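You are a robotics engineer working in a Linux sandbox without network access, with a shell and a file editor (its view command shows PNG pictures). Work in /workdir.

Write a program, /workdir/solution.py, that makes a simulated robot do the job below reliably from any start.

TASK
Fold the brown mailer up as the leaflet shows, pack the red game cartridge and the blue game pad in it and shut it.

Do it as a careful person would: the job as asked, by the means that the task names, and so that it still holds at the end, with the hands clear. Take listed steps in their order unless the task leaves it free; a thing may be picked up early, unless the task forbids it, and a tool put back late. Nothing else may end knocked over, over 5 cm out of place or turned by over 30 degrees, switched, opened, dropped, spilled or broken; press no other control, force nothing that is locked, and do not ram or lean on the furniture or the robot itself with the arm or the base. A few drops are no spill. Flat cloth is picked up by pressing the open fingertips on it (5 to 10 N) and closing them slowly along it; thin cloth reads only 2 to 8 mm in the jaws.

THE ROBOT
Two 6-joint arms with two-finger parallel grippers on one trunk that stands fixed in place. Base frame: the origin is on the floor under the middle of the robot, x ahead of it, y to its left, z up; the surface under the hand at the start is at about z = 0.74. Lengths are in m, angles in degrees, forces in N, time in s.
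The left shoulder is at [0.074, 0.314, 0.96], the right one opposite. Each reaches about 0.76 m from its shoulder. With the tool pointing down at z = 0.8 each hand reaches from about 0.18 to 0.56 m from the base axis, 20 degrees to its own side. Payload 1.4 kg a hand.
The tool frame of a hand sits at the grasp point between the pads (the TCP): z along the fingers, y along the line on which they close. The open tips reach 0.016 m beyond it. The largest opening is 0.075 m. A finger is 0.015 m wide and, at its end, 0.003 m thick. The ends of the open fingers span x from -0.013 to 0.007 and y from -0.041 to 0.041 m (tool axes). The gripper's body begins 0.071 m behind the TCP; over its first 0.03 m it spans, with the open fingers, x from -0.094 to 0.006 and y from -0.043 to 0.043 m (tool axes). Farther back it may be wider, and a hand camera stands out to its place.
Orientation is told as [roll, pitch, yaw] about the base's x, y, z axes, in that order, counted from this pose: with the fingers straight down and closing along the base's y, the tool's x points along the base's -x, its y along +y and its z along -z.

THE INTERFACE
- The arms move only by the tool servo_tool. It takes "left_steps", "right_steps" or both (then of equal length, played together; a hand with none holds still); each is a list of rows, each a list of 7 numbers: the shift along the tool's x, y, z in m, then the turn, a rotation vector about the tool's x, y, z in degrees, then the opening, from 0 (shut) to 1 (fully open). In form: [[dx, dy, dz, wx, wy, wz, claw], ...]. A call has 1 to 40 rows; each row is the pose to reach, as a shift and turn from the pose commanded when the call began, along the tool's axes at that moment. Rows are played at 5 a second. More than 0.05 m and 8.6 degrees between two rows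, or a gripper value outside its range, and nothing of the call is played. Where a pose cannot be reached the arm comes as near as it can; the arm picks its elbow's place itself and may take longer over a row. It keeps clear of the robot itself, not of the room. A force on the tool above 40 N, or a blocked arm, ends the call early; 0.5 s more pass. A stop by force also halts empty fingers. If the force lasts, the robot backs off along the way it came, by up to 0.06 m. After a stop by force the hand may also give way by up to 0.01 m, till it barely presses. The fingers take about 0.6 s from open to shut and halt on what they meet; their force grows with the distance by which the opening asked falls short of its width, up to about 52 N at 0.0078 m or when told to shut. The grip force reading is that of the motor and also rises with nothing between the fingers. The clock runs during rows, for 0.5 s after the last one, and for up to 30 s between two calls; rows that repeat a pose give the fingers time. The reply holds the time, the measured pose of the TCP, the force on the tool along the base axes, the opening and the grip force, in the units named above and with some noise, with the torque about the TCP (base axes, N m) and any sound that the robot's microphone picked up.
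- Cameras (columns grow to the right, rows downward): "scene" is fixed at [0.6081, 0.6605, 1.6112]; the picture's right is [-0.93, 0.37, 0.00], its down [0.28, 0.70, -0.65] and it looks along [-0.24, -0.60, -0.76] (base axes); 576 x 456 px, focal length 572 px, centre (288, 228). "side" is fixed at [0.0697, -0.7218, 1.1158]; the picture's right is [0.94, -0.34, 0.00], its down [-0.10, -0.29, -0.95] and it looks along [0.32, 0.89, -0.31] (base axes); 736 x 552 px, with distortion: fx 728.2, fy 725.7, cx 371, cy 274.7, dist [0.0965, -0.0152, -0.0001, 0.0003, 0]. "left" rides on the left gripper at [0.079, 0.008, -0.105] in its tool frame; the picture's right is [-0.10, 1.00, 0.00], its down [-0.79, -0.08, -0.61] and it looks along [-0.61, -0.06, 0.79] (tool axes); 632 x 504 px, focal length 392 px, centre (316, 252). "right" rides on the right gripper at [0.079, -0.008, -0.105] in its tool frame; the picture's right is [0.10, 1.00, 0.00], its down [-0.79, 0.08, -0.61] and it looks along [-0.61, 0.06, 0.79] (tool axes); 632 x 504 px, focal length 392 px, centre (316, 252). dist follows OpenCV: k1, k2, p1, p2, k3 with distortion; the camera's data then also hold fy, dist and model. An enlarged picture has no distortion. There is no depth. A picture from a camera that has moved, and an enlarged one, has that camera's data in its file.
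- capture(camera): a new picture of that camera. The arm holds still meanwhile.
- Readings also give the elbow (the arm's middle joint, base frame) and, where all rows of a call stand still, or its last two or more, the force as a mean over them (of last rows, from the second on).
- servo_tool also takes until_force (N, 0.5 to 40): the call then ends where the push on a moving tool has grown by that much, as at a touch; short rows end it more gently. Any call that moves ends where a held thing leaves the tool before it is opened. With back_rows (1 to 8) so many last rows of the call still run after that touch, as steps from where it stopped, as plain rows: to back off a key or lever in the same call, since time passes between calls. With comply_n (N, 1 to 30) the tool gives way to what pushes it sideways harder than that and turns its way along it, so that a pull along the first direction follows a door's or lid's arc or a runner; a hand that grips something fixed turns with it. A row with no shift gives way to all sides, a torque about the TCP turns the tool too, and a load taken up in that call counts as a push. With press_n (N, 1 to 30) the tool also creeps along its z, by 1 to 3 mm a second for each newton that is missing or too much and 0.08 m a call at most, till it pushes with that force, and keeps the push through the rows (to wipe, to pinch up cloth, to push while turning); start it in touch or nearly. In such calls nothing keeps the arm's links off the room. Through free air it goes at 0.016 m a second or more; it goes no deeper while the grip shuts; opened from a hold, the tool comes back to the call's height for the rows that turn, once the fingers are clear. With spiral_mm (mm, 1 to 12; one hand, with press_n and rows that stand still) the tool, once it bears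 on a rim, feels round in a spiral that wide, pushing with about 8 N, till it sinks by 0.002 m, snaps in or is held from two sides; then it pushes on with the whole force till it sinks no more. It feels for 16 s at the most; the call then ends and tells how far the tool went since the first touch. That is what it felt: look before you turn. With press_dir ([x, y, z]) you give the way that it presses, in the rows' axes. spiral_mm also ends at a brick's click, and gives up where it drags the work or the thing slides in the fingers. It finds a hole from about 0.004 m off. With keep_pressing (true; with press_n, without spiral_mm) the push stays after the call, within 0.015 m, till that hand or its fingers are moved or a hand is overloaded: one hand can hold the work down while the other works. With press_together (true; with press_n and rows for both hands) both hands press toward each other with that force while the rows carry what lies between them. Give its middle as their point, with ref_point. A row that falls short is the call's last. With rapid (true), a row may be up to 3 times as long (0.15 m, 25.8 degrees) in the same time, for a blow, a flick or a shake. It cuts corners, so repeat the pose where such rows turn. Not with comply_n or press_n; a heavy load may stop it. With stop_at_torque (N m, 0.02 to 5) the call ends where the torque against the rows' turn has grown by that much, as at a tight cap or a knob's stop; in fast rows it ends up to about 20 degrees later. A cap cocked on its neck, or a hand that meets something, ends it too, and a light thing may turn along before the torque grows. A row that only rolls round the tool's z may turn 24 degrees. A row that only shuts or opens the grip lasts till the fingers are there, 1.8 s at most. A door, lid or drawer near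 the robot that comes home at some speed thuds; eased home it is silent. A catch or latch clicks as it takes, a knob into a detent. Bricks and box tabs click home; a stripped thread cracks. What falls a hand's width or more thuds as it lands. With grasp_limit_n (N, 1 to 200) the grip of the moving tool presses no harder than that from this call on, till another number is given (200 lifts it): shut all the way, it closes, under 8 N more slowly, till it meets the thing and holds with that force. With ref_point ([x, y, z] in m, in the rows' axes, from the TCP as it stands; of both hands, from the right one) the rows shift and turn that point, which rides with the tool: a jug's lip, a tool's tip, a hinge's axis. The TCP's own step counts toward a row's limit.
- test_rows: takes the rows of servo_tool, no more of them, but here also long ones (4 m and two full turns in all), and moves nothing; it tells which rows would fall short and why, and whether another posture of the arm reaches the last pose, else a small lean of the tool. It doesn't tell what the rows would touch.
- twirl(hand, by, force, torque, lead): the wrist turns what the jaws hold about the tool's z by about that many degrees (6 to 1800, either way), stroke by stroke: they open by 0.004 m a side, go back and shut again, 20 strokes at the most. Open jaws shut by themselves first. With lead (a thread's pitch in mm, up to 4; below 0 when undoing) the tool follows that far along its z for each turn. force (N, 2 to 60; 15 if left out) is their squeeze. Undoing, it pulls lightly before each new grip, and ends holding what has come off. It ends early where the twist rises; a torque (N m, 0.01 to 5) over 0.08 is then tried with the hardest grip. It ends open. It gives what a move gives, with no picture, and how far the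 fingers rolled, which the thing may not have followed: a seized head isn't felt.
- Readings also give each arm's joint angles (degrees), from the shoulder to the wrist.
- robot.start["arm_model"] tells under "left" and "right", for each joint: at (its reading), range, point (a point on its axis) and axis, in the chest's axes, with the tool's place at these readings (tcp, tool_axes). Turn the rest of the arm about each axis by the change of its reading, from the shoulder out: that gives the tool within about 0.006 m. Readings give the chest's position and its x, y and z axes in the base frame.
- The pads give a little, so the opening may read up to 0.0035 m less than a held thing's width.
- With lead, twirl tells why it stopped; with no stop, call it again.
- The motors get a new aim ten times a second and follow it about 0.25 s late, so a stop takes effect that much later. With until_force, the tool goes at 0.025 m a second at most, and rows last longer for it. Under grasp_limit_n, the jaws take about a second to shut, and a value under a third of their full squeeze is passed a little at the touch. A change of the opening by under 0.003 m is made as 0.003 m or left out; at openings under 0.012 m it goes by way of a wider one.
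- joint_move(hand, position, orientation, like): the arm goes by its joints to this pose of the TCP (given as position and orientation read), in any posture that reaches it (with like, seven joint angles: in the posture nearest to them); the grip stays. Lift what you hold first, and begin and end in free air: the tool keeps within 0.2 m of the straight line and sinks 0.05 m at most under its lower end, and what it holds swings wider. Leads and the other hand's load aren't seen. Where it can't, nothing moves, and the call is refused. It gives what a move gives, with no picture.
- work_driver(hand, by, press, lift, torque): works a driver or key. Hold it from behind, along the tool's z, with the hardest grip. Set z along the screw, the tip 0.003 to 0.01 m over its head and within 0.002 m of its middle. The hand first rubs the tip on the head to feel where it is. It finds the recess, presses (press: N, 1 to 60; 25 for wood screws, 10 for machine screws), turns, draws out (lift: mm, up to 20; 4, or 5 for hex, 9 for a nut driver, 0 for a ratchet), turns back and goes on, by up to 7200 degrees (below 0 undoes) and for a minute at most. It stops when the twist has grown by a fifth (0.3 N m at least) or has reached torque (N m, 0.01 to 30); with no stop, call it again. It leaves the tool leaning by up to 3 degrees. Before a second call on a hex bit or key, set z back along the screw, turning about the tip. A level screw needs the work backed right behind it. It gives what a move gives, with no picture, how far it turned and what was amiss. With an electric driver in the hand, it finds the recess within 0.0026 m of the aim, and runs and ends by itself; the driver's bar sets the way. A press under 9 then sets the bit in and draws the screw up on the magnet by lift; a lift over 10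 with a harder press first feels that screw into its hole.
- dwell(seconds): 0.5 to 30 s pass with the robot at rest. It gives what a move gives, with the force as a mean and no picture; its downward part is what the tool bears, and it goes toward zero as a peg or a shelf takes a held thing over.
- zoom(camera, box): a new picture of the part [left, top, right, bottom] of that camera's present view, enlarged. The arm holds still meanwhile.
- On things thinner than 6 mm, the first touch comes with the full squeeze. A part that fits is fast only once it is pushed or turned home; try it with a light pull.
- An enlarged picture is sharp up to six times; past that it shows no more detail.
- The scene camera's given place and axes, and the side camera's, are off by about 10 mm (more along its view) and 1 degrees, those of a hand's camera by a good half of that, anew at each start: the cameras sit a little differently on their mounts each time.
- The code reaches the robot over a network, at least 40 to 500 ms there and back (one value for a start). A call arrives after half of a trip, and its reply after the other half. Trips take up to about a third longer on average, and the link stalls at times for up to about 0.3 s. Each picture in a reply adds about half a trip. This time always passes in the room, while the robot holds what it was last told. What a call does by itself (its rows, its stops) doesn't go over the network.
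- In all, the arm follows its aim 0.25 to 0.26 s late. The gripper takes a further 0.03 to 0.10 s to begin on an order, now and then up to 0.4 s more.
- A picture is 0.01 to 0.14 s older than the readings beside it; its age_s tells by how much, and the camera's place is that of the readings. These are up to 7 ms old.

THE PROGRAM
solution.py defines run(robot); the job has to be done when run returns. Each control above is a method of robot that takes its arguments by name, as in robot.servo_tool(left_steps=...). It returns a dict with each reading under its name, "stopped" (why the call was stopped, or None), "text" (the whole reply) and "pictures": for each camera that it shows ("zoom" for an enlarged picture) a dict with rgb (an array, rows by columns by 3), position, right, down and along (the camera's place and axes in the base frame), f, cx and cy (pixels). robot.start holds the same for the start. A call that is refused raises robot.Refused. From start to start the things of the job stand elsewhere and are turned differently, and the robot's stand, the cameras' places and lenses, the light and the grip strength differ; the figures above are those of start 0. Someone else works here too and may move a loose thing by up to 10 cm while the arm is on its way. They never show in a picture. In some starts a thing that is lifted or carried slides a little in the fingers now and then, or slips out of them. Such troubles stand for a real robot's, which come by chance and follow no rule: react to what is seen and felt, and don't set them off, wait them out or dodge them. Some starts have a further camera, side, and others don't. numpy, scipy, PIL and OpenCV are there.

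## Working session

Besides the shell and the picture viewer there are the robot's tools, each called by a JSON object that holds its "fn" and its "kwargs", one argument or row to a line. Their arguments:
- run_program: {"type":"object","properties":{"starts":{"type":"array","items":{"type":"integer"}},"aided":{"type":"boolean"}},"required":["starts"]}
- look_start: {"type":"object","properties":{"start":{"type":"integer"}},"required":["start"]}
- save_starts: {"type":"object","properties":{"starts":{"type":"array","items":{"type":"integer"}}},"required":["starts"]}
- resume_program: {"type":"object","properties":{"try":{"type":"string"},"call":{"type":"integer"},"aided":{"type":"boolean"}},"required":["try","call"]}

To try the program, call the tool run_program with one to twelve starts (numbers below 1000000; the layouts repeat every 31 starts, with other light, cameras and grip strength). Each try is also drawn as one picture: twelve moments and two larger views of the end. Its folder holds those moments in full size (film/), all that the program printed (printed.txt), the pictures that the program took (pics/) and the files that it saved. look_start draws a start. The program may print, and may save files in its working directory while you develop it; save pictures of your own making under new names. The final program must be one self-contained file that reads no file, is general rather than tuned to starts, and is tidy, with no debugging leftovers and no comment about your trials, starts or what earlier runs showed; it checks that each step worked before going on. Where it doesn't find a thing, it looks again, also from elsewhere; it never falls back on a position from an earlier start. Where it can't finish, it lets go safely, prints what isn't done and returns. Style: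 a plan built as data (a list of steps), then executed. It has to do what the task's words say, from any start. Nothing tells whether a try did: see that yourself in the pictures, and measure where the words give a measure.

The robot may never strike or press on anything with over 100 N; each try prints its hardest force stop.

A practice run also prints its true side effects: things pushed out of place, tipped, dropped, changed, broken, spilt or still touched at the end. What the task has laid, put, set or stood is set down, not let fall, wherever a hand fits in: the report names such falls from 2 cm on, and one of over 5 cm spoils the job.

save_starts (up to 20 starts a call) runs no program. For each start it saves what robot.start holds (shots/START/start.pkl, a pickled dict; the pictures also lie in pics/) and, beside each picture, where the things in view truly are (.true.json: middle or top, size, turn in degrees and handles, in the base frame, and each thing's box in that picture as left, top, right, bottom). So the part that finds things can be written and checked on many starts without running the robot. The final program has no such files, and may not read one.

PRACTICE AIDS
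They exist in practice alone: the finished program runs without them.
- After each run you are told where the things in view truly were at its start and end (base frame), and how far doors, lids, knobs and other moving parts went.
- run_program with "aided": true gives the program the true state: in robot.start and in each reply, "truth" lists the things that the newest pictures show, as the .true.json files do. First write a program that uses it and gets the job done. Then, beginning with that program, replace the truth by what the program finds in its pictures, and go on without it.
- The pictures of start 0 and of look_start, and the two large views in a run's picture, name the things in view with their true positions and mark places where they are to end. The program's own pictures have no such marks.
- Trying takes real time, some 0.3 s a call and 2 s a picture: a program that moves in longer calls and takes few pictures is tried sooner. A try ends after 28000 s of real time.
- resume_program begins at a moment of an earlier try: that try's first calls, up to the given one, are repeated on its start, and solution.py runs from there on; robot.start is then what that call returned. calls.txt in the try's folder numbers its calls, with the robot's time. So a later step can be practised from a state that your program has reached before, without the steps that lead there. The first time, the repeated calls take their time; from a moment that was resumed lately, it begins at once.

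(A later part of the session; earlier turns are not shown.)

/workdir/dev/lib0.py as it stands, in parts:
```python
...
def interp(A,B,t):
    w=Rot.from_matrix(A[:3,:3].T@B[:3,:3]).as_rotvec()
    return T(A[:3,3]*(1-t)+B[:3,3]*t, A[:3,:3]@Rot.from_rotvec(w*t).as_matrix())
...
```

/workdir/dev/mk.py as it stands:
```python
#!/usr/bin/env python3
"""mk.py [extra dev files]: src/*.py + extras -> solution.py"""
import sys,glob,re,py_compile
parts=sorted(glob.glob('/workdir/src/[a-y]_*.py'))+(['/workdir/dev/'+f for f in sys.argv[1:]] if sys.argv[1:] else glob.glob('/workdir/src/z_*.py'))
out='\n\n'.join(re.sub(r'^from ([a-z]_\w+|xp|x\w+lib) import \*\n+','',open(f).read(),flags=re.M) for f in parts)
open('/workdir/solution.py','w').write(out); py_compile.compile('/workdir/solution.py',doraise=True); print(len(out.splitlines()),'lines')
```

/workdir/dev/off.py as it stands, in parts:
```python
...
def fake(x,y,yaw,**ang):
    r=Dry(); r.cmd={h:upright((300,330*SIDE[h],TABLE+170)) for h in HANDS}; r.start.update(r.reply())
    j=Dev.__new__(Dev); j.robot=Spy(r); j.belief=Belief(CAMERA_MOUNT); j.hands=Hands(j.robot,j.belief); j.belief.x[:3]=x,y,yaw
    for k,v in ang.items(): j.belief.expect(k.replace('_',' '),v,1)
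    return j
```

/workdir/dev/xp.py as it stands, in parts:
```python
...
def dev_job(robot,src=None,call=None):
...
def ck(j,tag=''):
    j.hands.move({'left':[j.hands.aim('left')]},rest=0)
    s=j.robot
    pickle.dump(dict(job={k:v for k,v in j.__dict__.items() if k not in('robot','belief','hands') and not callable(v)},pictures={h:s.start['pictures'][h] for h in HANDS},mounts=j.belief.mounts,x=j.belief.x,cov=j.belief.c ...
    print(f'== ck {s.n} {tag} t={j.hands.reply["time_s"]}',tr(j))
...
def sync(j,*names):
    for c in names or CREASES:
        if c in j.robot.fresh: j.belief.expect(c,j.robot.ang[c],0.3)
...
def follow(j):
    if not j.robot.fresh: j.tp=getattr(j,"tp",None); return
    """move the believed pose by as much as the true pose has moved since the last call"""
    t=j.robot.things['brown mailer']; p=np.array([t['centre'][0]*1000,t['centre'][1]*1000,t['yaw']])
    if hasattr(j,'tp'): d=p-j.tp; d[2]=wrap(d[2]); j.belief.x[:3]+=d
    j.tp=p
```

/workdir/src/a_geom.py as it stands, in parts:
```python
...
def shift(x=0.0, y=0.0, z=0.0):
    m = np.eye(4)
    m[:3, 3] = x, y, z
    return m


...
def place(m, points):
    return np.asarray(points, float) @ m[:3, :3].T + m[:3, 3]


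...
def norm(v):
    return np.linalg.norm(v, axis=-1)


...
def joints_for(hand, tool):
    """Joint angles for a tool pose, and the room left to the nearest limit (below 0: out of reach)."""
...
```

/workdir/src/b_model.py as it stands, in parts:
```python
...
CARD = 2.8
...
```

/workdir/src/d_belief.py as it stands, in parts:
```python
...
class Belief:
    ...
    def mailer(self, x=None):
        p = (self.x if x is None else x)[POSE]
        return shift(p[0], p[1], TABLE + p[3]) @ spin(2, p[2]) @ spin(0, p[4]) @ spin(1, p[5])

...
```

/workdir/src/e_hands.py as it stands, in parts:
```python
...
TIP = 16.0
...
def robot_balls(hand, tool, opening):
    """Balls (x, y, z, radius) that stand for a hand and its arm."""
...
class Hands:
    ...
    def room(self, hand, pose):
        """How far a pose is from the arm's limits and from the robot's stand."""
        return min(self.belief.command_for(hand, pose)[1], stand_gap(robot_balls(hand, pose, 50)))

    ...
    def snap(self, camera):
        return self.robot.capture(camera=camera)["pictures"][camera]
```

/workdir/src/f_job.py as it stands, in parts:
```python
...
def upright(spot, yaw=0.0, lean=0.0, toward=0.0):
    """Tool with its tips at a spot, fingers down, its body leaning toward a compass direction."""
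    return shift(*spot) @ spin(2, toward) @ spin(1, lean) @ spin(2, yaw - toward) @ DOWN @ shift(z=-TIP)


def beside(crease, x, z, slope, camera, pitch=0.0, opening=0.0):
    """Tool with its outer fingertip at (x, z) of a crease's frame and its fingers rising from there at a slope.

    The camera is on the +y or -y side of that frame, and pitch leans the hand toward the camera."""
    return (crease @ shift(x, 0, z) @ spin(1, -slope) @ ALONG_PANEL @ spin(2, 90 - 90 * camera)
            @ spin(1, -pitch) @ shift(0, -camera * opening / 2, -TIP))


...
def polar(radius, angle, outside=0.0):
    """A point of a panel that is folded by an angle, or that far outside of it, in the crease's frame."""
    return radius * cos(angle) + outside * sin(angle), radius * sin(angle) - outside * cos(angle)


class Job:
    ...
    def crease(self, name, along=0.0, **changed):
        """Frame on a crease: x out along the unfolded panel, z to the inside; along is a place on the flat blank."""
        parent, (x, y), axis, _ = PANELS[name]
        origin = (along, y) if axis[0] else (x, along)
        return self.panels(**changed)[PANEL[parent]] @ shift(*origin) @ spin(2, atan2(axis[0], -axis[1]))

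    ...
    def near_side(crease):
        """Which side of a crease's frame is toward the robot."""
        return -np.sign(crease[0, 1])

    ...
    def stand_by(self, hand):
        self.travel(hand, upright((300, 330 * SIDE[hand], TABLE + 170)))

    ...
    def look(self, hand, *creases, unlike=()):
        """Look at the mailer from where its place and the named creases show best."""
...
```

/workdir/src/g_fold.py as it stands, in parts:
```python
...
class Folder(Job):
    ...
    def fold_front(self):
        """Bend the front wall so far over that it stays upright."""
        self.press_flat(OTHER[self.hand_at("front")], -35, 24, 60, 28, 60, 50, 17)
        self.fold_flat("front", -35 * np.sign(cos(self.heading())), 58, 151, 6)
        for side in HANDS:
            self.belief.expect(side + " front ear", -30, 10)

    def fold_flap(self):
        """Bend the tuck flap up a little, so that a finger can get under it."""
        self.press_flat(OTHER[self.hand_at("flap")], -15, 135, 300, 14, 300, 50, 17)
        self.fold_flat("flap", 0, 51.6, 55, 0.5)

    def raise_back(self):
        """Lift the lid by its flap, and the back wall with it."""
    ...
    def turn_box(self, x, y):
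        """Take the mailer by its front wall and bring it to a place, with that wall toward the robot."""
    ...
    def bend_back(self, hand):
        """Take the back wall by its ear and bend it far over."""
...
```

```bash
cd /workdir && cat src/c_see.py src/d_belief.py
```

```text
from b_model import *

# ---------------------------------------------------------------- seeing


def camera_pose(picture):
    """The camera's pose as the robot tells it."""
    u, _, v = np.linalg.svd(np.array([picture["right"], picture["down"], picture["along"]]).T)
    m = shift(*np.multiply(picture["position"], 1000))
    m[:3, :3] = u @ v
    return m


def pixels(picture, points):
    """Pixel places of points that are given in the camera's frame."""
    depth = np.maximum(points[..., 2:], 1.0)
    return points[..., :2] / depth * picture["f"] + (picture["cx"] - 0.5, picture["cy"] - 0.5)


def sample(image, where):
    return cv2.remap(image, where.astype(np.float32), None, cv2.INTER_LINEAR, borderMode=cv2.BORDER_REPLICATE)


def ball_mask(picture, camera, balls, margin):
    """The part of a picture that is covered by balls."""
    mask = np.zeros(picture["rgb"].shape[:2], np.uint8)
    points = place(inverse(camera), balls[:, :3])
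    for point, radius in zip(points, balls[:, 3]):
        if point[2] > 30 and norm(point[:2]) < 1.3 * point[2] + radius:
            cv2.circle(mask, pixels(picture, point).astype(int).tolist(), int((radius + margin) * picture["f"] / point[2]), 1, -1)
    return mask > 0


# Outline of one finger as its camera sees it, from the middle of its pad: ends, points, way out.
FINGER_EDGES = [((6, 2.85, 14), (6, 7.08, -10), 12, (0, 1, 0)), ((6.1, 8.99, -16), (6.1, 19.01, -40), 12, (0, 1, 0)),
                ((-8, -0.17, 12), (-20.43, 0, -2), 8, (0, -1, 0)), ((-20.43, 0, -2), (-45.61, 1.75, -30), 12, (0, -1, 0)),
                ((6, 0.6, 15.9), (6, 1.8, 15.9), 3, (0, 0, 1))]
CAMERA_MOUNT = {hand: np.array([[-0.0977 * s, -0.7872, -0.6091, 79.4], [0.9952, -0.0772 * s, -0.0598 * s, 7.8 * s],
                                [0, -0.6118, 0.7909, -104.8], [0, 0, 0, 1]]) for hand, s in SIDE.items()}


def fit_mount(picture, hand, opening):
    """Where the hand's camera really sits on the tool, from the outline of the open fingers."""
    rows = [(np.add(a, (0, opening / 2, 0)) + np.subtract(b, a) * (k + 0.5) / n, unit(np.subtract(b, a)), out)
            for a, b, n, out in FINGER_EDGES for k in range(n)]
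    points, along, out = (np.vstack([v, v * (1, -1, 1)]) for v in map(np.array, zip(*rows)))
    bright = cv2.GaussianBlur(np.log(picture["rgb"].max(2) + 25.0).astype(np.float32), (0, 0), 0.8)

    def seen(error, extra=0.0):
        return pixels(picture, place(inverse(CAMERA_MOUNT[hand] @ motion(error)), points + extra))

    error = np.zeros(6)
    normal = unit(seen(error, along) - seen(error))[:, ::-1] * (1, -1)
    normal *= np.sign((normal * (seen(error, out) - seen(error))).sum(1))[:, None]
    slopes = np.array([seen(step) - seen(error) for step in np.eye(6)])
    grid = np.mgrid[-12:12.1:1, -12:12.1:1, -16:16.1:2].reshape(3, -1).T
    tried = seen(error) + np.einsum("gk,knc->gnc", grid, slopes[:3])
    score = np.clip(sample(bright, tried + 2.5 * normal) - sample(bright, tried - 2.5 * normal), -0.3, 0.3).sum(1)
    error[:3] = grid[score.argmax()]
    prior = np.diag(1 / np.array([8, 8, 10, 0.3, 0.3, 0.3]) ** 2)
    for reach in (7, 5, 3, 2, 2):
        offsets = np.arange(-reach, reach + 0.01, 0.25)
        spots = seen(error)[:, None] + offsets[:, None] * normal[:, None]
        rise = sample(bright, spots + 0.5 * normal[:, None]) - sample(bright, spots - 0.5 * normal[:, None])
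        miss = offsets[rise.argmax(1)]
        weight = (rise.max(1) > 0.04) / (1 + (3 * miss / reach) ** 2) ** 2
        jac = np.array([((seen(error + step) - seen(error)) * normal).sum(1) for step in np.eye(6)]).T
        error = error + np.linalg.solve(jac.T * weight @ jac + prior, jac.T * weight @ miss - prior @ error)
    return CAMERA_MOUNT[hand] @ motion(error), np.mean((abs(miss) <= 0.75) & (weight > 0))
from c_see import *

# ---------------------------------------------------------------- what is known of the mailer and the arms

POSE, ANGLES, PLAY = slice(0, 6), slice(6, 22), slice(22, 28)
ARM = {"left": slice(28, 45), "right": slice(45, 62)}
ARM_SPREAD = [1.5, 1.0, 1.0, 2.5, 2.5, 2.5, 2, 2, 2, 0.3, 0.3, 0.6, 0.6, 0.6, 0.15, 0.15, 0.15]
JOINT_SAG = np.array([0, 0.04, 0.12, 0.35, 0.6, 0.6])


def gravity_sag(hand, q):
    """How far the arm's own weight bends each joint beyond its reading."""
    frames = arm_frames(hand, q)
    spots = np.array([f[:3, 3] for f in frames[2:5]] + [place(frames[6], (-30, 0, -80))]) / 1000
    weights = np.outer([10.5, 6.4, 3.9, 6.9], (0, 0, -1))
    return JOINT_SAG * [np.cross(spots - f[:3, 3] / 1000, weights)[max(j - 2, 0) + (j > 1) - (j == 5):].sum(0) @ f[:3, axis]
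                        for j, (f, (_, axis)) in enumerate(zip(frames, LINKS))]


class Belief:
    """Mean and covariance of the mailer's pose, its crease angles and the errors of both arms."""

    def __init__(self, mounts):
        self.mounts, self.nudged = mounts, None
        self.x = np.zeros(62)
        self.cov = np.diag(np.r_[np.zeros(28), ARM_SPREAD, ARM_SPREAD] ** 2)

    def mailer(self, x=None):
        p = (self.x if x is None else x)[POSE]
        return shift(p[0], p[1], TABLE + p[3]) @ spin(2, p[2]) @ spin(0, p[4]) @ spin(1, p[5])

    def angle(self, crease):
        return self.x[ANGLES][CREASES.index(crease)]

    def _base_error(self, hand, x):
        return arm_base(hand) @ motion([*x[ARM[hand]][6:11], 0]) @ inverse(arm_base(hand))

    def true_tool(self, hand, reading):
        q = joints_for(hand, reading)[0]
        return self._tool(hand, q + gravity_sag(hand, q), self.x)

    def _tool(self, hand, q, x):
        return self._base_error(hand, x) @ arm_frames(hand, q + x[ARM[hand]][:6] + x[PLAY])[-1]

    def _camera(self, hand, q, x):
        return self._tool(hand, q, x) @ self.mounts[hand] @ motion(x[ARM[hand]][11:])

    def command_for(self, hand, tool):
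        """The reading at which the tool truly has this pose, and the room to the arm's limits there."""
        q = joints_for(hand, inverse(self._base_error(hand, self.x)) @ tool)[0]
        reading = arm_frames(hand, q - gravity_sag(hand, q) - self.x[ARM[hand]][:6])[-1]
        return reading, min(joints_for(hand, reading)[1], joints_for(hand, tool)[1])

    def loosen(self, index, spread, value=None):
        """Forget what was known of one number."""
        self.cov[index, :] = self.cov[:, index] = 0
        self.cov[index, index] = spread ** 2
        if value is not None:
            self.x[index] = value

    def expect(self, crease, angle, spread):
        self.loosen(ANGLES.start + CREASES.index(crease), spread, angle)

    def jostle(self, distance, angle):
        self.cov[POSE, POSE] += np.diag(np.array([distance, distance, angle, 0, 0, 0]) ** 2)

    def _views(self, hand, q, x):
        """Poses that take each panel from the flat blank into the camera's frame."""
        return inverse(self._camera(hand, q, x)) @ self.mailer(x) @ panel_frames(x[ANGLES])

    def _edges_in_view(self, picture, views, angles, hidden):
        """Numbers of the rim points that show in the picture."""
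        g = views[RIM_PANEL]
        eyes = -np.einsum("pij,pi->pj", views[:, :3, :3], views[:, :3, 3])
        toward = unit(eyes[RIM_PANEL] - RIM_POINT)
        face, cut = toward[:, 2] * np.sign(RIM_POINT[:, 2]), (toward * RIM_OUT).sum(1)
        bend = np.abs(np.r_[0, angles])[np.maximum(RIM_PANEL, RIM_BEYOND)]
        keep = np.where(RIM_BEYOND < 0, (face > 0.05) | (cut > 0.15), (bend > 35) & (RIM_POINT[:, 2] < 0) & (face > 0.05))
        points = np.einsum("nij,nj->ni", g[:, :3, :3], RIM_POINT) + g[:, :3, 3]
        at = pixels(picture, points)
        size = np.array(hidden.shape[::-1])
        keep &= (points[:, 2] > 50) & (at > 6).all(1) & (at < size - 7).all(1)
        keep[keep] = ~hidden[at[keep, 1].astype(int), at[keep, 0].astype(int)]
        chosen = np.flatnonzero(keep)
        clear = np.ones(len(chosen), bool)
        for panel, (view, eye) in enumerate(zip(views, eyes)):
            local = (points[chosen] - view[:3, 3]) @ view[:3, :3]
            for level in (-0.4 * CARD, 0.4 * CARD):
                part = (level - eye[2]) / (local[:, 2] - eye[2] + 1e-9)
                hit = panel_at(eye + part[:, None] * (local - eye)) == panel
                clear &= ~(hit & (part > 0) & (part < 0.995) & (RIM_PANEL[chosen] != panel))
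        return chosen[clear], (face > 0.05)[chosen[clear]]

    def worth(self, picture, camera, hidden, wanted):
        """How well a picture from this camera pose would tell the wanted numbers of the state."""
        views = inverse(camera) @ self.mailer() @ panel_frames(self.x[ANGLES])
        rims = self._edges_in_view(picture, views, self.x[ANGLES], hidden)[0][::3]
        if len(rims) < 20:
            return -np.inf
        if self.nudged is None or (self.nudged[0] != self.x).any():
            self.nudged = self.x.copy(), np.array([self.mailer(x) @ panel_frames(x[ANGLES]) for x in self.x + 0.01 * np.eye(62)[:22]])
        _, _, share, jac = edge_slopes(picture, rims, views, inverse(camera) @ self.nudged[1])
        information = jac.T * (share * np.where(RIM_BEYOND[rims] < 0, 0.02, 0.005)) @ jac
        spread = np.maximum(np.diag(self.cov)[:22], 1e-4)
        spread[wanted] = np.maximum(spread[wanted], 25)
        return -np.log(np.diag(np.linalg.inv(information + np.diag(1 / spread)))[wanted] + 0.3).mean()

    def see(self, picture, hand, reading, hidden):
        """Fit the mailer's edges to a picture of a hand's camera."""
        q = joints_for(hand, reading)[0]
        q = q + gravity_sag(hand, q)
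        for index in range(PLAY.start, PLAY.stop):
            self.loosen(index, 0.15, 0.0)
        rgb = cv2.GaussianBlur(picture["rgb"].astype(np.float32), (0, 0), 0.9)
        shade = np.dstack([np.log(rgb.mean(2) + 12), 3 * (rgb[..., 0] - rgb[..., 2]) / (rgb[..., 0] + rgb[..., 2] + 24)])
        hidden = hidden | robot_mask(rgb)
        values, vectors = np.linalg.eigh(self.cov)
        root = vectors[:, values > 1e-8] * np.sqrt(values[values > 1e-8])
        own = np.r_[0:28, ARM[hand]]
        own = own[np.diag(self.cov)[own] > 1e-8]
        start, z = self.x.copy(), np.zeros(root.shape[1])
        for blur in (10, 6, 3, 1.5, 0, 0, 0):
            x = start + root @ z
            views = self._views(hand, q, x)
            rims, near = self._edges_in_view(picture, views, x[ANGLES], hidden)
            if len(rims) < 20:
                return None
            moved = np.array([self._views(hand, q, x + 0.01 * np.eye(62)[i]) for i in own])
            at, normal, share, jac = edge_slopes(picture, rims, views, moved)
            jac = jac @ root[own]
            reach = 4 if not blur else int(min(7 * blur, 3 * norm(jac).max()) + 4)
            offsets = np.arange(-reach, reach + 0.01, 0.5)
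            strength = edge_strength(shade, hidden, at, normal, offsets)
            if blur:
                z = self._scan(z, jac, strength * share[:, None], offsets, blur)
            else:
                z, information, found = self._settle(z, jac, strength, share, offsets)
        self.x = start + root @ z
        self.cov = root @ np.linalg.solve(information, root.T)
        self.last = dict(at=at, normal=normal, found=found, rims=rims, play=self.x[PLAY].copy(), near=near, views=self._views(hand, q, self.x))
        self.x[PLAY] = 0
        return found.mean()

    @staticmethod
    def _scan(z, jac, strength, offsets, blur):
        """Search along the ways in which the picture can differ most from what is expected."""
        strength = cv2.GaussianBlur(cv2.dilate(strength.astype(np.float32), np.ones((1, 2 * int(blur) + 1))), (0, 1), blur)
        strength -= np.median(strength, axis=1, keepdims=True) * 0.5
        sizes, ways = np.linalg.eigh(jac.T @ jac)
        ways = [way for way in ways.T[::-1][:12] if np.percentile(abs(jac @ way), 98) > 0.4 * blur]
        rows, step = np.arange(len(jac)), np.zeros_like(z)
        for way in ways * 3:
            span = min(3.5, offsets[-1] / np.percentile(abs(jac @ way), 98))
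            tried = step + np.linspace(-span, span, 41)[:, None] * way
            index = np.clip(np.round((tried @ jac.T - offsets[0]) * 2), 0, len(offsets) - 1).astype(int)
            step = tried[np.argmax(strength[rows, index].sum(1) - 0.75 * ((z + tried) ** 2).sum(1))]
        return z + step

    @staticmethod
    def _settle(z, jac, strength, share, offsets):
        """Least squares on the nearest edge to each rim point."""
        inner = strength[:, 1:-1]
        peaks = (inner >= strength[:, :-2]) & (inner > strength[:, 2:])
        best = np.argmax(inner * peaks * np.exp(-(offsets[1:-1] / 2.5) ** 2), axis=1) + 1
        rows = np.arange(len(best))
        before, top, after = (strength[rows, best + k] for k in (-1, 0, 1))
        miss = offsets[best] + 0.25 * np.clip((before - after) / (before - 2 * top + after - 1e-9), -1, 1)
        step = np.zeros_like(z)
        for _ in range(4):
            weight = peaks[rows, best - 1] * (top > 0.2) * top * share / (1 + ((miss - jac @ step) / 1.5) ** 2) ** 2 / 2.5 ** 2
            information = jac.T * weight @ jac + np.eye(len(z))
            step = np.linalg.solve(information, jac.T * weight @ miss - z)
        return z + step, information, (weight > 0) & (abs(miss - jac @ step) < 1.5)


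def edge_slopes(picture, rims, views, moved):
    """Rim points in the picture: place, normal, weight, and how far each nudge of the views shifts them across."""
    panel, point = RIM_PANEL[rims], np.c_[RIM_POINT[rims], np.ones(len(rims))]
    points = np.einsum("nij,nj->ni", views[panel, :3], point)
    at = pixels(picture, points)
    along = pixels(picture, points + np.einsum("nij,nj->ni", views[panel, :3, :3], np.cross(RIM_OUT[rims], (0, 0, 1)))) - at
    normal = unit(along)[:, ::-1] * (1, -1)
    moved = pixels(picture, np.einsum("knij,nj->kni", moved[:, panel, :3], point))
    return at, normal, np.clip(norm(along) / 2, 0.1, 1), ((moved - at) * normal).sum(2).T / 0.01


def robot_mask(rgb):
    """The robot's hands: large, dark and without colour."""
    level = np.percentile(rgb.max(2), 85)
    dark = (rgb.max(2) < 0.42 * level) & (rgb[..., 0] - rgb[..., 2] < 0.2 * rgb[..., 0] + 3)
    dark = cv2.morphologyEx(dark.astype(np.uint8), cv2.MORPH_OPEN, np.ones((9, 9)))
    return cv2.dilate(dark, np.ones((11, 11))) > 0


def edge_strength(shade, hidden, at, normal, offsets):
    """For each point, how clearly (0 to 1) an edge runs along it at each offset across it."""
    spots = at[:, None] + np.r_[offsets[0] - 1, offsets[0] - 0.5, offsets, offsets[-1] + 0.5, offsets[-1] + 1][:, None] * normal[:, None]
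    along = (normal[:, ::-1] * (1, -1))[:, None]
    profile = sum(sample(shade, spots + k * along) for k in (-3, -1.5, 0, 1.5, 3)) / 5
    rise = norm(profile[:, 4:] - profile[:, :-4])
    return rise ** 2 / (rise ** 2 + 0.1 ** 2) * (sample(hidden.astype(np.float32), spots[:, 2:-2]) < 0.5)
```

```bash
cd /workdir && cat dev/x1.py dev/x8.py dev/off.py dev/ov.py; cat run.sh; cat dev/x8lib.py | head -30
```

```text
from xp import *
def drag(j,x,y,yaw):
    H=j.hands; B0=j.belief.mailer(); turn=wrap(yaw-j.heading()); p0=j.belief.x[:3].copy()
    loc={h:place(inverse(B0),B0[:3,3]+place(spin(2,-turn/2),(0,85*SIDE[h],0))) for h in HANDS}
    def tool(h,f,z): return upright(place(shift(p0[0]+(x-p0[0])*f,p0[1]+(y-p0[1])*f,TABLE+z)@spin(2,p0[2]+turn*f),loc[h]),0,28,110*SIDE[h])
    for h in HANDS: j.travel(h,tool(h,0,25),0)
    H.move({h:[tool(h,0,6),tool(h,0,-9)] for h in HANDS},pace=6)
    for h in HANDS: show(j,h,'pressed')
    H.move({h:[tool(h,f,-9) for f in np.linspace(0,1,8)] for h in HANDS},pace=8)
    for h in HANDS: show(j,h,'dragged',shift(x,y,TABLE)@spin(2,yaw))
    print(loc)
    now={h:H.pose(h) for h in HANDS}
    H.move({h:[now[h],shift(z=40)@now[h]] for h in HANDS})
    j.belief.x[:3]=x,y,p0[2]+turn; j.belief.jostle(12,5)
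def run(robot):
    j=dev_job(robot); seed(j)
    for h in HANDS: j.stand_by(h)
    for h in HANDS:
        j.look(h); j.look(h,unlike=[j.camera(h)[:3,3]]); j.stand_by(h)
    ck(j,'calibrated')
    drag(j,360,0,0)
    j.stand_by('right'); j.look('left'); ck(j,'dragged')
from x8lib import *
def run(robot):
    j=dev_job(robot,'039_start3',125)
    fold_ear(j,'right','right back ear',122); sync(j,'back')
    fold_ear(j,'right','right front ear',122); ck(j,'ears')
    roll_side(j,'right','right'); lock(j,'right','right'); press_top(j,'right','right')
import sys; sys.path[:0]=['/workdir/src','/workdir/dev']
from dry import *
def fake(x,y,yaw,**ang):
    r=Dry(); r.cmd={h:upright((300,330*SIDE[h],TABLE+170)) for h in HANDS}; r.start.update(r.reply())
    j=Dev.__new__(Dev); j.robot=Spy(r); j.belief=Belief(CAMERA_MOUNT); j.hands=Hands(j.robot,j.belief); j.belief.x[:3]=x,y,yaw
    for k,v in ang.items(): j.belief.expect(k.replace('_',' '),v,1)
    return j
"""ov.py run [calls]: re-fit logged looks and draw overlays"""
from dbg import *
import glob
def refit(f):
    d=pickle.load(open(f,'rb')); b=Belief(d['mounts']); b.x,b.cov=d['x'].copy(),d['cov'].copy()
    hid=np.unpackbits(d['hidden']).reshape(504,632)>0
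    q=b.see(d['picture'],d['hand'],d['reading'],hid); return d,b,q
if __name__=='__main__':
    fs=sorted(glob.glob(f'/workdir/runs/{sys.argv[1]}*/see*.pkl')); 
    if sys.argv[2:]: fs=[f for f in fs if str(int(f[-7:-4])) in sys.argv[2:]]
    ims=[]
    for f in fs:
        d,b,q=refit(f); im=overlay(d['picture'],b.last) if q else d['picture']['rgb'].copy()
        cv2.putText(im,f[-7:-4],(5,20),0,.7,(255,255,0),2); ims.append(im)
        print(f[-7:-4],q and round(q,2),' '.join(f'{c} {d["x"][6+i]:.0f}>{b.x[6+i]:.1f}({d["ang"].get(c)})' for i,c in enumerate(CREASES) if d['cov'][6+i,6+i]>4))
    grid(ims,min(3,len(ims)),w=632 if len(ims)<5 else 520)
#!/bin/bash
PYTHONPATH=$PYTHONPATH:/workdir/dev:/workdir/src exec python3 "$@"
from x7lib import *
def tips_down(j,x,y,toward,turn,lean,op):
    pose=upright((x,y,0),toward+turn,lean,toward)
    at=place(pose,[(a,b*(op/2+3),TIP) for a in (-6,6) for b in (-1,1)])
    return j.belief.mailer()@shift(z=CARD-at[:,2].min())@pose
def press_at(j,hand,pose,opening,force):
    j.travel(hand,shift(z=22)@pose,opening); j.hands.go(hand,shift(z=4)@pose,pace=8,rest=0); j.hands.go(hand,Stop(pose,None,(0,0,-force)),pace=20,rest=0)
    j.holding=(hand,pose,force)
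def refresh(j):
    j.hands.snap('scene'); sync(j); follow(j)
def raise_back2(j,h,peak,hold=6,along=0):
    H=j.hands; g=OTHER[h]; K=j.crease('back',along); c=j.near_side(K); pt=(0,0,TIP); names=['back','lid','flap']; S=lambda: st(j,h,K,pt,*names)
    press_at(j,g,tips_down(j,0,25,280,80,33,0),0,10)
    T=lambda x,z,s=34: beside(K,x,z,s,c,0,0)
    over=lambda b: T(*polar(np.interp(b,(2,14),(182,179)),b),np.interp(b,(5,90),(34,50)))
    j.travel(h,T(215,24),0); H.settle(h,T(215,24),2); j.hands.snap('scene')
    H.go(h,T(198,11),T(182,6),pace=8); print('under',S())
    H.go(h,*[Stop(over(b),None,(0,0,1.2)) for b in (4,7,11,16,22)],pace=8,rest=0); print('lifted',S())
    sweep(j,h,K,pt,over,lambda b:0,22,peak+10,push=1.2,step=30,most=3,names=names)
    H.reply=j.robot.dwell(seconds=hold); print('held',S())
    H.go(h,*[over(b) for b in np.linspace(peak+10,45,6)],over(45)@shift(z=-50),pace=20,rest=0); print('rest',S())
    let_go(j); guess(j,'back',0.64*(peak-11.5)); sync(j,'lid','flap')
def front_grip(j,along,angle,camera,pitch=0,r=36):
    return beside(j.crease('front',along),*polar(r,angle),angle,camera,pitch)
def turn_box(j,h,x,y,yaw):
    H=j.hands; a=j.belief.angle('front'); c=j.near_side(j.crease('front'))
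    G=front_grip(j,0,a,c,20); j.travel(h,G@shift(z=-40),24); H.settle(h,G@shift(z=-40)); H.go(h,G,pace=8); H.set_grip(h,0)
    p0=j.belief.x[:3].copy(); rel=inverse(j.belief.mailer())@H.pose(h); goal=np.array([x,y,p0[2]+wrap(yaw-p0[2])])
    at=lambda p: shift(p[0],p[1],TABLE)@spin(2,p[2])@rel
    H.go(h,*[at(p) for p in np.linspace(p0,goal,10)],pace=12); H.settle(h,at(goal),2)
```

```bash
cd /workdir && cat > dev/x8.py <<'EOF'
from xp import *
def refresh(j):
    j.hands.snap('scene'); sync(j); follow(j)
def run(robot):
    j=dev_job(robot,'013_start3',22); refresh(j)
    j.fold_front(); refresh(j); ck(j,'front')
    j.fold_flap(); refresh(j); ck(j,'flap')
    j.raise_back(); refresh(j); ck(j,'back')
    j.turn_box(385,30); j.stand_by('right'); j.hands.snap('scene'); sync(j); j.look('left'); j.__dict__.pop('tp',None); refresh(j); ck(j,'turned')
    j.bend_back('left'); refresh(j); ck(j,'bent')
EOF
./run.sh dev/dry.py x8 013_start3 22 2>&1 | grep -v '^  #' | tail -20; dev/mk.py xp.py x8.py
```

```text
== ck 44 front t=44.2 [0.368, 0.014, 0.742] 6.0 0 Lwin 0.5? Lbacear 0.5?
== ck 59 flap t=74.3 [0.368, 0.014, 0.742] 6.0 0 Lwin 0.5? Lbacear 0.5?
== ck 74 back t=111.3 [0.368, 0.014, 0.742] 6.0 0 Lwin 0.5? Lbacear 0.5?
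  see#85 left q 0.9 pose [384.9  30.1 -90. ] d [0. 0. 0.] fro 88>87.5~8.0(-0.0?) bac 50>50.0~6.0(-0.0?) fla 27>27.4~8.0(-0.0?) Rfroear -30>-30.0~10.0(0.0?) Lfroear -30>-30.0~10.0(0.2?)
== ck 87 turned t=137.9 [0.368, 0.014, 0.742] 6.0 0 Lwin 0.5? Lbacear 0.5?
== ck 98 bent t=166.9 [0.368, 0.014, 0.742] 6.0 0 Lwin 0.5? Lbacear 0.5?
1232 lines
```

{"fn": "resume_program", "kwargs": {
  "try": "013_start3",
  "call": 22,
  "aided": true
}}

```text
start 3: the program crashed; ended at 221 s after 65 calls; force stops 0; side effects: post box back is still touched; post box flap is still touched; picture: runs/041_start3/film.png
truly, at the start (base frame, m): brown mailer middle [0.354, 0.161, 0.741], turned 25.0 degrees; red game cartridge middle [0.491, 0.365, 0.748], turned 108.0 degrees; brown mailer inside top [0.352, 0.164, 0.743], turned 25.0 degrees; blue game pad middle [0.388, -0.234, 0.748], turned -28.0 degrees; brown mailer left front ear middle [0.294, 0.049, 0.741], turned to -0.0 degrees (shut 90.0, open 0.0); brown mailer left inner wall middle [0.194, 0.086, 0.741], turned to -0.0 degrees (shut 90.0, open 0.0); brown mailer left wall top middle [0.223, 0.1, 0.741], turned to -0.0 degrees (shut 90.0, open 0.0); brown mailer left outer wall middle [0.252, 0.113, 0.741], turned to -0.0 degrees (shut 90.0, open 0.0); brown mailer front wall middle [0.387, 0.09, 0.741], turned to 0.0 degrees (shut 90.0, open 0.0); brown mailer back wall middle [0.321, 0.231, 0.741], turned to -0.0 degrees (shut 90.0, open 0.0); brown mailer lid middle [0.289, 0.301, 0.741], turned to -0.0 degrees (shut 90.0, open 0.0); brown mailer left lid wing middle [0.205, 0.262, 0.741], turned to 0.0 degrees (shut 90.0, open 0.0); brown mailer left back ear middle [0.23, 0.187,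 0.741], turned to 0.0 degrees (shut 90.0, open 0.0); brown mailer right lid wing middle [0.374, 0.34, 0.741], turned to 0.0 degrees (shut 90.0, open 0.0); brown mailer right back ear middle [0.414, 0.273, 0.741], turned to 0.0 degrees (shut 90.0, open 0.0); brown mailer tuck flap middle [0.259, 0.367, 0.741], turned to -0.0 degrees (shut 90.0, open 0.0)
truly, at the end (base frame, m): brown mailer middle [0.367, -0.034, 0.741], turned 0.0 degrees; red game cartridge middle [0.491, 0.365, 0.748], turned 108.0 degrees; brown mailer inside top [0.367, -0.03, 0.743], turned 0.0 degrees; blue game pad middle [0.388, -0.234, 0.748], turned -28.0 degrees; brown mailer back wall middle [0.367, 0.024, 0.77], turned to 73.7 degrees (shut 90.0, open 0.0); brown mailer lid middle [0.367, 0.036, 0.844], turned to 11.0 degrees (shut 90.0, open 0.0); brown mailer tuck flap middle [0.367, 0.028, 0.914], turned to 33.8 degrees (shut 90.0, open 0.0); brown mailer left lid wing middle [0.274, 0.035, 0.844], turned to 0.5 degrees (shut 90.0, open 0.0); brown mailer right back ear middle [0.468, 0.024, 0.768], turned to 0.2 degrees (shut 90.0, open 0.0); brown mailer front wall middle [0.368, -0.09, 0.769], turned to 74.4 degrees (shut 90.0, open 0.0); brown mailer left back ear middle [0.266, 0.022, 0.768], turned to 0.5 degrees (shut 90.0, open 0.0); brown mailer right lid wing middle [0.46, 0.037, 0.844], turned to 0.2 degrees (shut 90.0, open 0.0); brown mailer right outer wall middle [0.48, -0.033, 0.742], turned to 0.1 degrees (shut 90.0, open 0.0); brown mailer left outer wall middle [0.255, -0.034, 0.742], turned to 0.1 degrees (shut 90.0, open 0.0); brown mailer right front ear middle [0.469, -0.09, 0.768], turned to -1.1 degrees (shut 90.0, open 0.0); brown mailer left front ear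 middle [0.266, -0.091, 0.768], turned to -1.1 degrees (shut 90.0, open 0.0)
truly, parts that move: brown mailer left front ear turns from 90 (shut) to 0 (open) degrees: -0 at the start, -11 to 0.2 on the way, -1.1 at the end; brown mailer left inner wall turns from 90 (shut) to 0 (open) degrees: -0 at the start, -0 to -0 on the way, -0 at the end; brown mailer left wall top turns from 90 (shut) to 0 (open) degrees: -0 at the start, -0 to -0 on the way, -0 at the end; brown mailer left outer wall turns from 90 (shut) to 0 (open) degrees: -0 at the start, -0 to 0.1 on the way, 0.1 at the end; brown mailer front wall turns from 90 (shut) to 0 (open) degrees: 0 at the start, 0 to 140.1 on the way, 74.4 at the end; brown mailer back wall turns from 90 (shut) to 0 (open) degrees: -0 at the start, -0 to 95.8 on the way, 73.7 at the end; brown mailer lid turns from 90 (shut) to 0 (open) degrees: -0 at the start, -0 to 12.1 on the way, 11 at the end; brown mailer left lid wing turns from 90 (shut) to 0 (open) degrees: 0 at the start, 0 to 0.5 on the way, 0.5 at the end
es)']
astray right [ 13.8 -58.6  23.9]
   TEXT 53 ['right hand out of reach, approached as far as the arm can: row 1 (row 1: the arm would meet the other arm; short by 0.011 m and 1.0 degrees)']
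astray right [ 14.9 -52.4  29. ]
   TEXT 54 ['right hand out of reach, approached as far as the arm can: row 1 (row 1: the arm would meet the other arm; short by 0.007 m and 2.0 degrees)']
astray right [ 20.8 -33.3  33.1]
   TEXT 55 ['right hand out of reach, approached as far as the arm can: row 1 (row 1: the arm would meet the other arm; short by 0.017 m and 4.0 degrees)']
astray right [ 27.5  21.5 114.1]
  #59 seat r56 b-2 y0 Fr-10.9 Ft-5.2 op30.2 | Lfroear -1.2 fro 82.8 Rfroear -1.2 x 367 y 16 yaw 5
  #60 lift r55 b32 y1 Fr-15.6 Ft5.3 op30.4 | fla 36.1
  #61 again r51 b1 y1 Fr-4.3 Ft-0.3 op29.6 | fla 15.8
  #62 sweep 23 r46 b25 y2 Fr-3.8 Ft2.8 op29.6 | fla 38.9
  #63 sweep 47 r43 b40 y1 Fr-3.9 Ft3.3 op29.6 | fla 52.1
  #64 sweep 55 r40 b54 y2 Fr-3.6 Ft3.6 op29.4 | fla 64.7 y 17
== ck 70 flap t=175.1 [0.368, 0.024, 0.742] 5.0 0 Lfroear -1.2 fro 82.7 Lwin 0.5 Lbacear 0.5 fla 33.1 Rfroear -1.2?
  #78 sweep 52 r179 b52 y-1 Fr-0.3 Ft1.2 op0.0 | fro 75.7 bac 37.7 lid 12.1 fla 42.1 x 368 y 24
  #79 sweep 82 r181 b82 y1 Fr-0.6 Ft1.2 op0.0 | bac 67
  #80 sweep 110 r182 b110 y1 Fr-0.8 Ft2.1 op0.0 | bac 95.1 lid 10.5
== ck 86 back t=218.3 [0.368, 0.026, 0.741] 5.0 0 Lfroear -1.1 fro 74.4 bac 50.6 lid 1.1 Lwin 0.5? Lbacear 0.5 fla 33.5 Rfroear -1.1
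   TEXT 87 ['left hand out of reach, approached as far as the arm can: row 9 (row 9: the arm would meet the other arm; short by 0.015 m and 4.0 degrees)']
astray left [  5.2 104.9  30.3]
Traceback (most recent call last):
  File "solution.py", line 1231, in run
    j.turn_box(385,30); j.stand_by('right'); j.hands.snap('scene'); sync(j); j.look('left'); j.__dict__.pop('tp',None); refresh(j); ck(j,'turned')
    ~~~~~~~~~~^^^^^^^^
  File "solution.py", line 1021, in turn_box
    self.approach(hand, grip, 24)
    ~~~~~~~~~~~~~^^^^^^^^^^^^^^^^
  File "solution.py", line 882, in approach
    self.travel(hand, before, opening)
    ~~~~~~~~~~~^^^^^^^^^^^^^^^^^^^^^^^
  File "solution.py", line 763, in travel
    raise Trouble(f"the {hand} hand was held up on its way")
<run_path>.Trouble: the left hand was held up on its way
```

```bash
cd /workdir && cut -c1-220 runs/041_start3/printed.txt | head -60; cat runs/041_start3/calls.txt | sed -n 40,60p | cut -c1-200
```

```text
  #30 seat r56 b-2 y-0 Fr-9.6 Ft-4.6 op31.2 | x 368 y 14 yaw 6
  #31 lift r55 b27 y-2 Fr-12.8 Ft6.5 op31.7 | fro 29
  #32 again r53 b2 y-2 Fr-3.3 Ft0.0 op30.7 | fro 10.4
  #33 sweep 23 r51 b23 y-2 Fr-2.7 Ft3.9 op30.9 | fro 29.4
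  #34 sweep 45 r50 b38 y-2 Fr-3.7 Ft4.3 op30.9 | fro 43.6
  #35 sweep 60 r46 b57 y-2 Fr-3.7 Ft4.7 op30.9 | fro 60.3 y 15
  #36 sweep 79 r44 b83 y-1 Fr-1.8 Ft4.6 op30.7 | fro 81.9
  #37 sweep 105 r40 b99 y-1 Fr-2.5 Ft5.0 op30.7 | fro 97.5
  #38 sweep 121 r19 b101 y-6 Fr-0.8 Ft5.8 op30.7 | fro 98.5
  #39 sweep 123 r20 b101 y-5 Fr-2.3 Ft7.9 op30.7 | fro 97.2
  #40 sweep 123 r21 b100 y-6 Fr-4.3 Ft10.4 op30.2 | 
  #41 sweep 122 r29 b128 y-5 Fr1.0 Ft5.9 op29.9 | fro 126
  #42 sweep 150 r30 b138 y-6 Fr-2.9 Ft10.1 op29.9 | Lfroear -2.7 fro 136.1 Rfroear -2.7
  #43 sweep 151 r30 b142 y-6 Fr-3.2 Ft13.6 op29.6 | Lfroear -9.1 fro 139.5 Rfroear -9.1
== ck 49 front t=127.8 [0.368, 0.015, 0.742] 6.0 0 Lfroear -1.2 fro 82.9 Lwin 0.5 Lbacear 0.5 Rfroear -1.2
   TEXT 50 ['right hand out of reach, approached as far as the arm can: row 15 (row 15: the arm would meet the other arm; short by 0.019 m and 6.0 degrees)']
   TEXT 51 ['right hand out of reach, approached as far as the arm can: row 1 (row 1: the arm would meet the other arm; short by 0.012 m and 4.0 degrees)']
astray right [ 22.7 -50.7  30.4]
   TEXT 52 ['right hand out of reach, approached as far as the arm can: row 1 (row 1: the arm would meet the other arm; short by 0.01 m and 1.0 degrees)']
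astray right [ 13.8 -58.6  23.9]
   TEXT 53 ['right hand out of reach, approached as far as the arm can: row 1 (row 1: the arm would meet the other arm; short by 0.011 m and 1.0 degrees)']
astray right [ 14.9 -52.4  29. ]
   TEXT 54 ['right hand out of reach, approached as far as the arm can: row 1 (row 1: the arm would meet the other arm; short by 0.007 m and 2.0 degrees)']
astray right [ 20.8 -33.3  33.1]
   TEXT 55 ['right hand out of reach, approached as far as the arm can: row 1 (row 1: the arm would meet the other arm; short by 0.017 m and 4.0 degrees)']
astray right [ 27.5  21.5 114.1]
  #59 seat r56 b-2 y0 Fr-10.9 Ft-5.2 op30.2 | Lfroear -1.2 fro 82.8 Rfroear -1.2 x 367 y 16 yaw 5
  #60 lift r55 b32 y1 Fr-15.6 Ft5.3 op30.4 | fla 36.1
  #61 again r51 b1 y1 Fr-4.3 Ft-0.3 op29.6 | fla 15.8
  #62 sweep 23 r46 b25 y2 Fr-3.8 Ft2.8 op29.6 | fla 38.9
  #63 sweep 47 r43 b40 y1 Fr-3.9 Ft3.3 op29.6 | fla 52.1
  #64 sweep 55 r40 b54 y2 Fr-3.6 Ft3.6 op29.4 | fla 64.7 y 17
== ck 70 flap t=175.1 [0.368, 0.024, 0.742] 5.0 0 Lfroear -1.2 fro 82.7 Lwin 0.5 Lbacear 0.5 fla 33.1 Rfroear -1.2?
  #78 sweep 52 r179 b52 y-1 Fr-0.3 Ft1.2 op0.0 | fro 75.7 bac 37.7 lid 12.1 fla 42.1 x 368 y 24
  #79 sweep 82 r181 b82 y1 Fr-0.6 Ft1.2 op0.0 | bac 67
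  #80 sweep 110 r182 b110 y1 Fr-0.8 Ft2.1 op0.0 | bac 95.1 lid 10.5
== ck 86 back t=218.3 [0.368, 0.026, 0.741] 5.0 0 Lfroear -1.1 fro 74.4 bac 50.6 lid 1.1 Lwin 0.5? Lbacear 0.5 fla 33.5 Rfroear -1.1
   TEXT 87 ['left hand out of reach, approached as far as the arm can: row 9 (row 9: the arm would meet the other arm; short by 0.015 m and 4.0 degrees)']
astray left [  5.2 104.9  30.3]
Traceback (most recent call last):
  File "solution.py", line 1231, in run
    j.turn_box(385,30); j.stand_by('right'); j.hands.snap('scene'); sync(j); j.look('left'); j.__dict__.pop('tp',None); refresh(j); ck(j,'turned')
    ~~~~~~~~~~^^^^^^^^
  File "solution.py", line 1021, in turn_box
    self.approach(hand, grip, 24)
    ~~~~~~~~~~~~~^^^^^^^^^^^^^^^^
  File "solution.py", line 882, in approach
    self.travel(hand, before, opening)
    ~~~~~~~~~~~^^^^^^^^^^^^^^^^^^^^^^^
  File "solution.py", line 763, in travel
    raise Trouble(f"the {hand} hand was held up on its way")
<run_path>.Trouble: the left hand was held up on its way
40 105.8 s servo_tool
41 108.2 s servo_tool
42 110.4 s servo_tool
43 112.2 s servo_tool
44 119.1 s dwell
45 122.5 s servo_tool
46 124.3 s servo_tool
47 125.9 s servo_tool
48 126.3 s capture
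49 127.8 s servo_tool
50 134.8 s servo_tool
51 136.0 s servo_tool
52 137.1 s servo_tool
53 138.3 s servo_tool
54 139.4 s servo_tool
55 140.7 s servo_tool
56 146.3 s servo_tool
57 147.6 s servo_tool
58 149.1 s servo_tool
59 153.2 s servo_tool
60 156.0 s servo_tool
```

View /workdir/runs/041_start3/film.png

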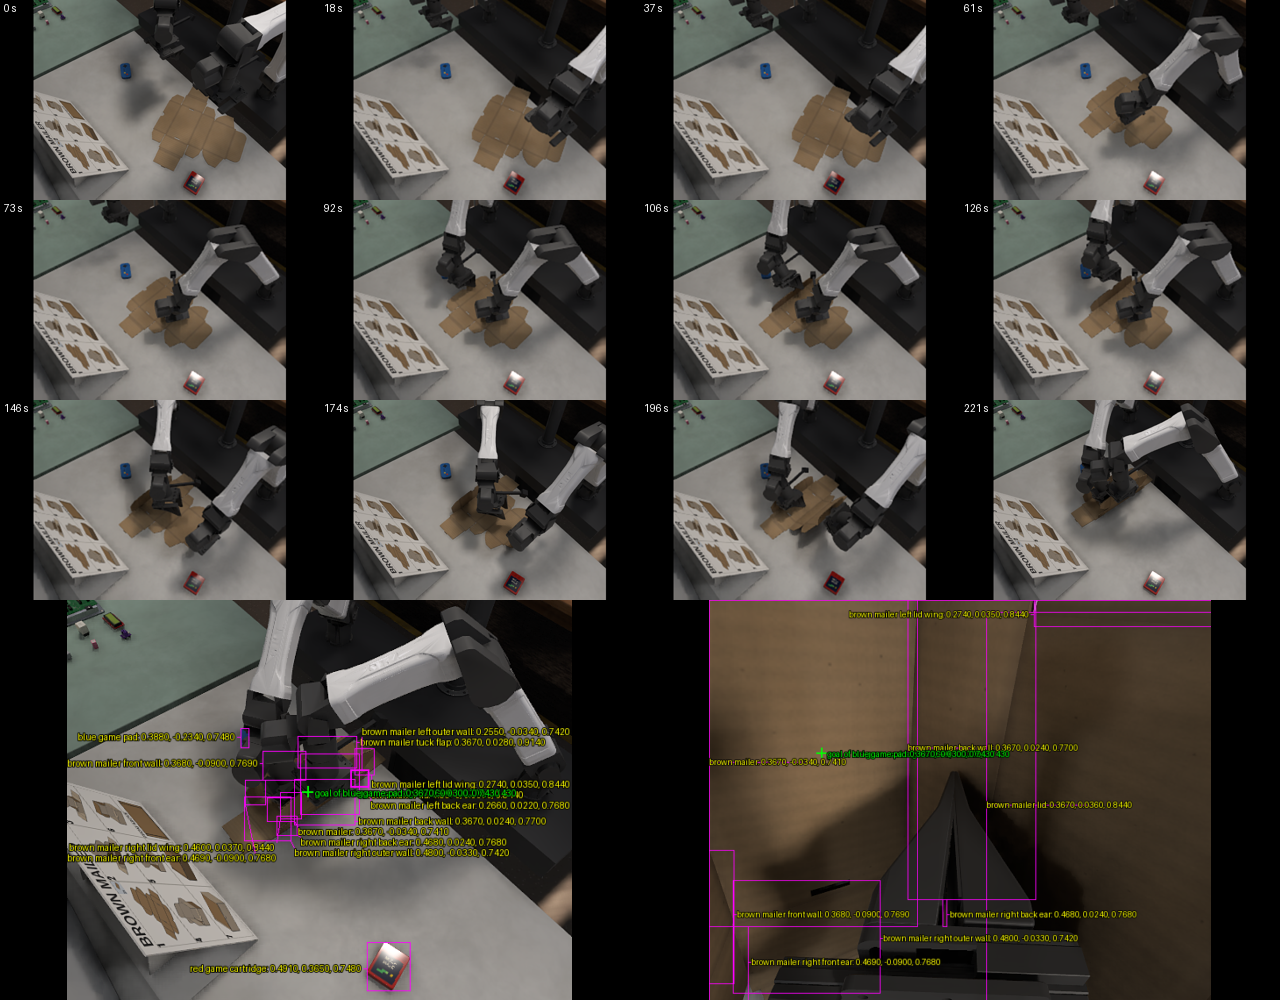

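```bash
cd /workdir && cat > /tmp/t1.py <<'EOF'
from off import *
j=fake(368,14,6)
def presspose(j,x,y,yaw,lean,toward,opening):
    pose = upright((x,y,CARD), yaw, lean, toward)
    lowest = place(pose, [(x, y * (opening / 2 + 3), TIP) for x in (-6, 6) for y in (-1, 1)])[:, 2].min()
    return j.belief.mailer() @ shift(z=CARD - lowest) @ pose
Hp=presspose(j,-35,24,60,28,60,50); hb=robot_balls('left',Hp,50)
K=j.crease('front',-35); c=j.near_side(K)
for a in (60,80,100,110,120,130,140,150):
    P=beside(K,*polar(45,a),np.interp(a,(65,125,150),(72,45,60)),c,0,30); b=robot_balls('right',P,30)
    d=norm(b[:,None,:3]-hb[None,:,:3])-b[:,None,3]-hb[None,:,3]; i,k=np.unravel_index(d.argmin(),d.shape)
    print(a,round(d.min()),i,k,len(b),joints_for('right',P)[0].round(),j.hands.room('right',P).round())
EOF
./run.sh /tmp/t1.py; ls runs/041_start3/film
```

```text
60 42 78 85 93 [32. 35. 14. 33. 16. 27.] 55.0
80 38 78 85 93 [31. 34. 16. 29. 22. 27.] 59.0
100 38 78 85 93 [29. 34. 20. 21. 31. 27.] 57.0
110 39 78 85 93 [29. 35. 22. 17. 35. 28.] 53.0
120 41 1 37 93 [28. 36. 23. 12. 39. 29.] 49.0
130 35 1 37 93 [29. 37. 23. 11. 38. 30.] 50.0
140 25 78 85 93 [32. 38. 19. 15. 32. 31.] 56.0
150 19 78 85 93 [35. 39. 15. 20. 26. 32.] 62.0
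00_0s.png
01_18s.png
02_37s.png
03_61s.png
04_73s.png
05_92s.png
06_106s.png
07_126s.png
08_146s.png
09_174s.png
10_196s.png
11_221s.png
```

```bash
cd /workdir && python3 -c "
from PIL import Image
a=Image.open('runs/041_start3/film/06_106s.png'); print(a.size)
w,h=a.size
a.crop((int(w*.2),int(h*.1),int(w*.8),int(h*.75))).resize((1000,860),Image.LANCZOS).save('pics/m.png')"; grep -n "def \|160\|155" dev/x7lib.py | cut -c1-200
```

```text
(640, 400)
2:def press_poses(j,panel,spots,opening):
10:def press_plan(j,hand,panel,spots,avoid,opening,force):
21:def press_on(j,hand,panel,spots,avoid,opening=50,force=17):
26:def let_go(j):
28:def st(j,h,K,pt,*names):
31:def raised(panels): return [i for i,p in enumerate(panels) if p[2,2]<0.99]
32:def sweep(j,h,K,pt,pose_at,bias,start,end,push=4,step=22,most=12,names=(),extra=None):
42:def fold_flat(j,h,name,along,reach,peak,panel,spots,hold=0):
60:def back_path(j,along=0):
64:def raise_back(j,h,peak=130,hold=6):
```

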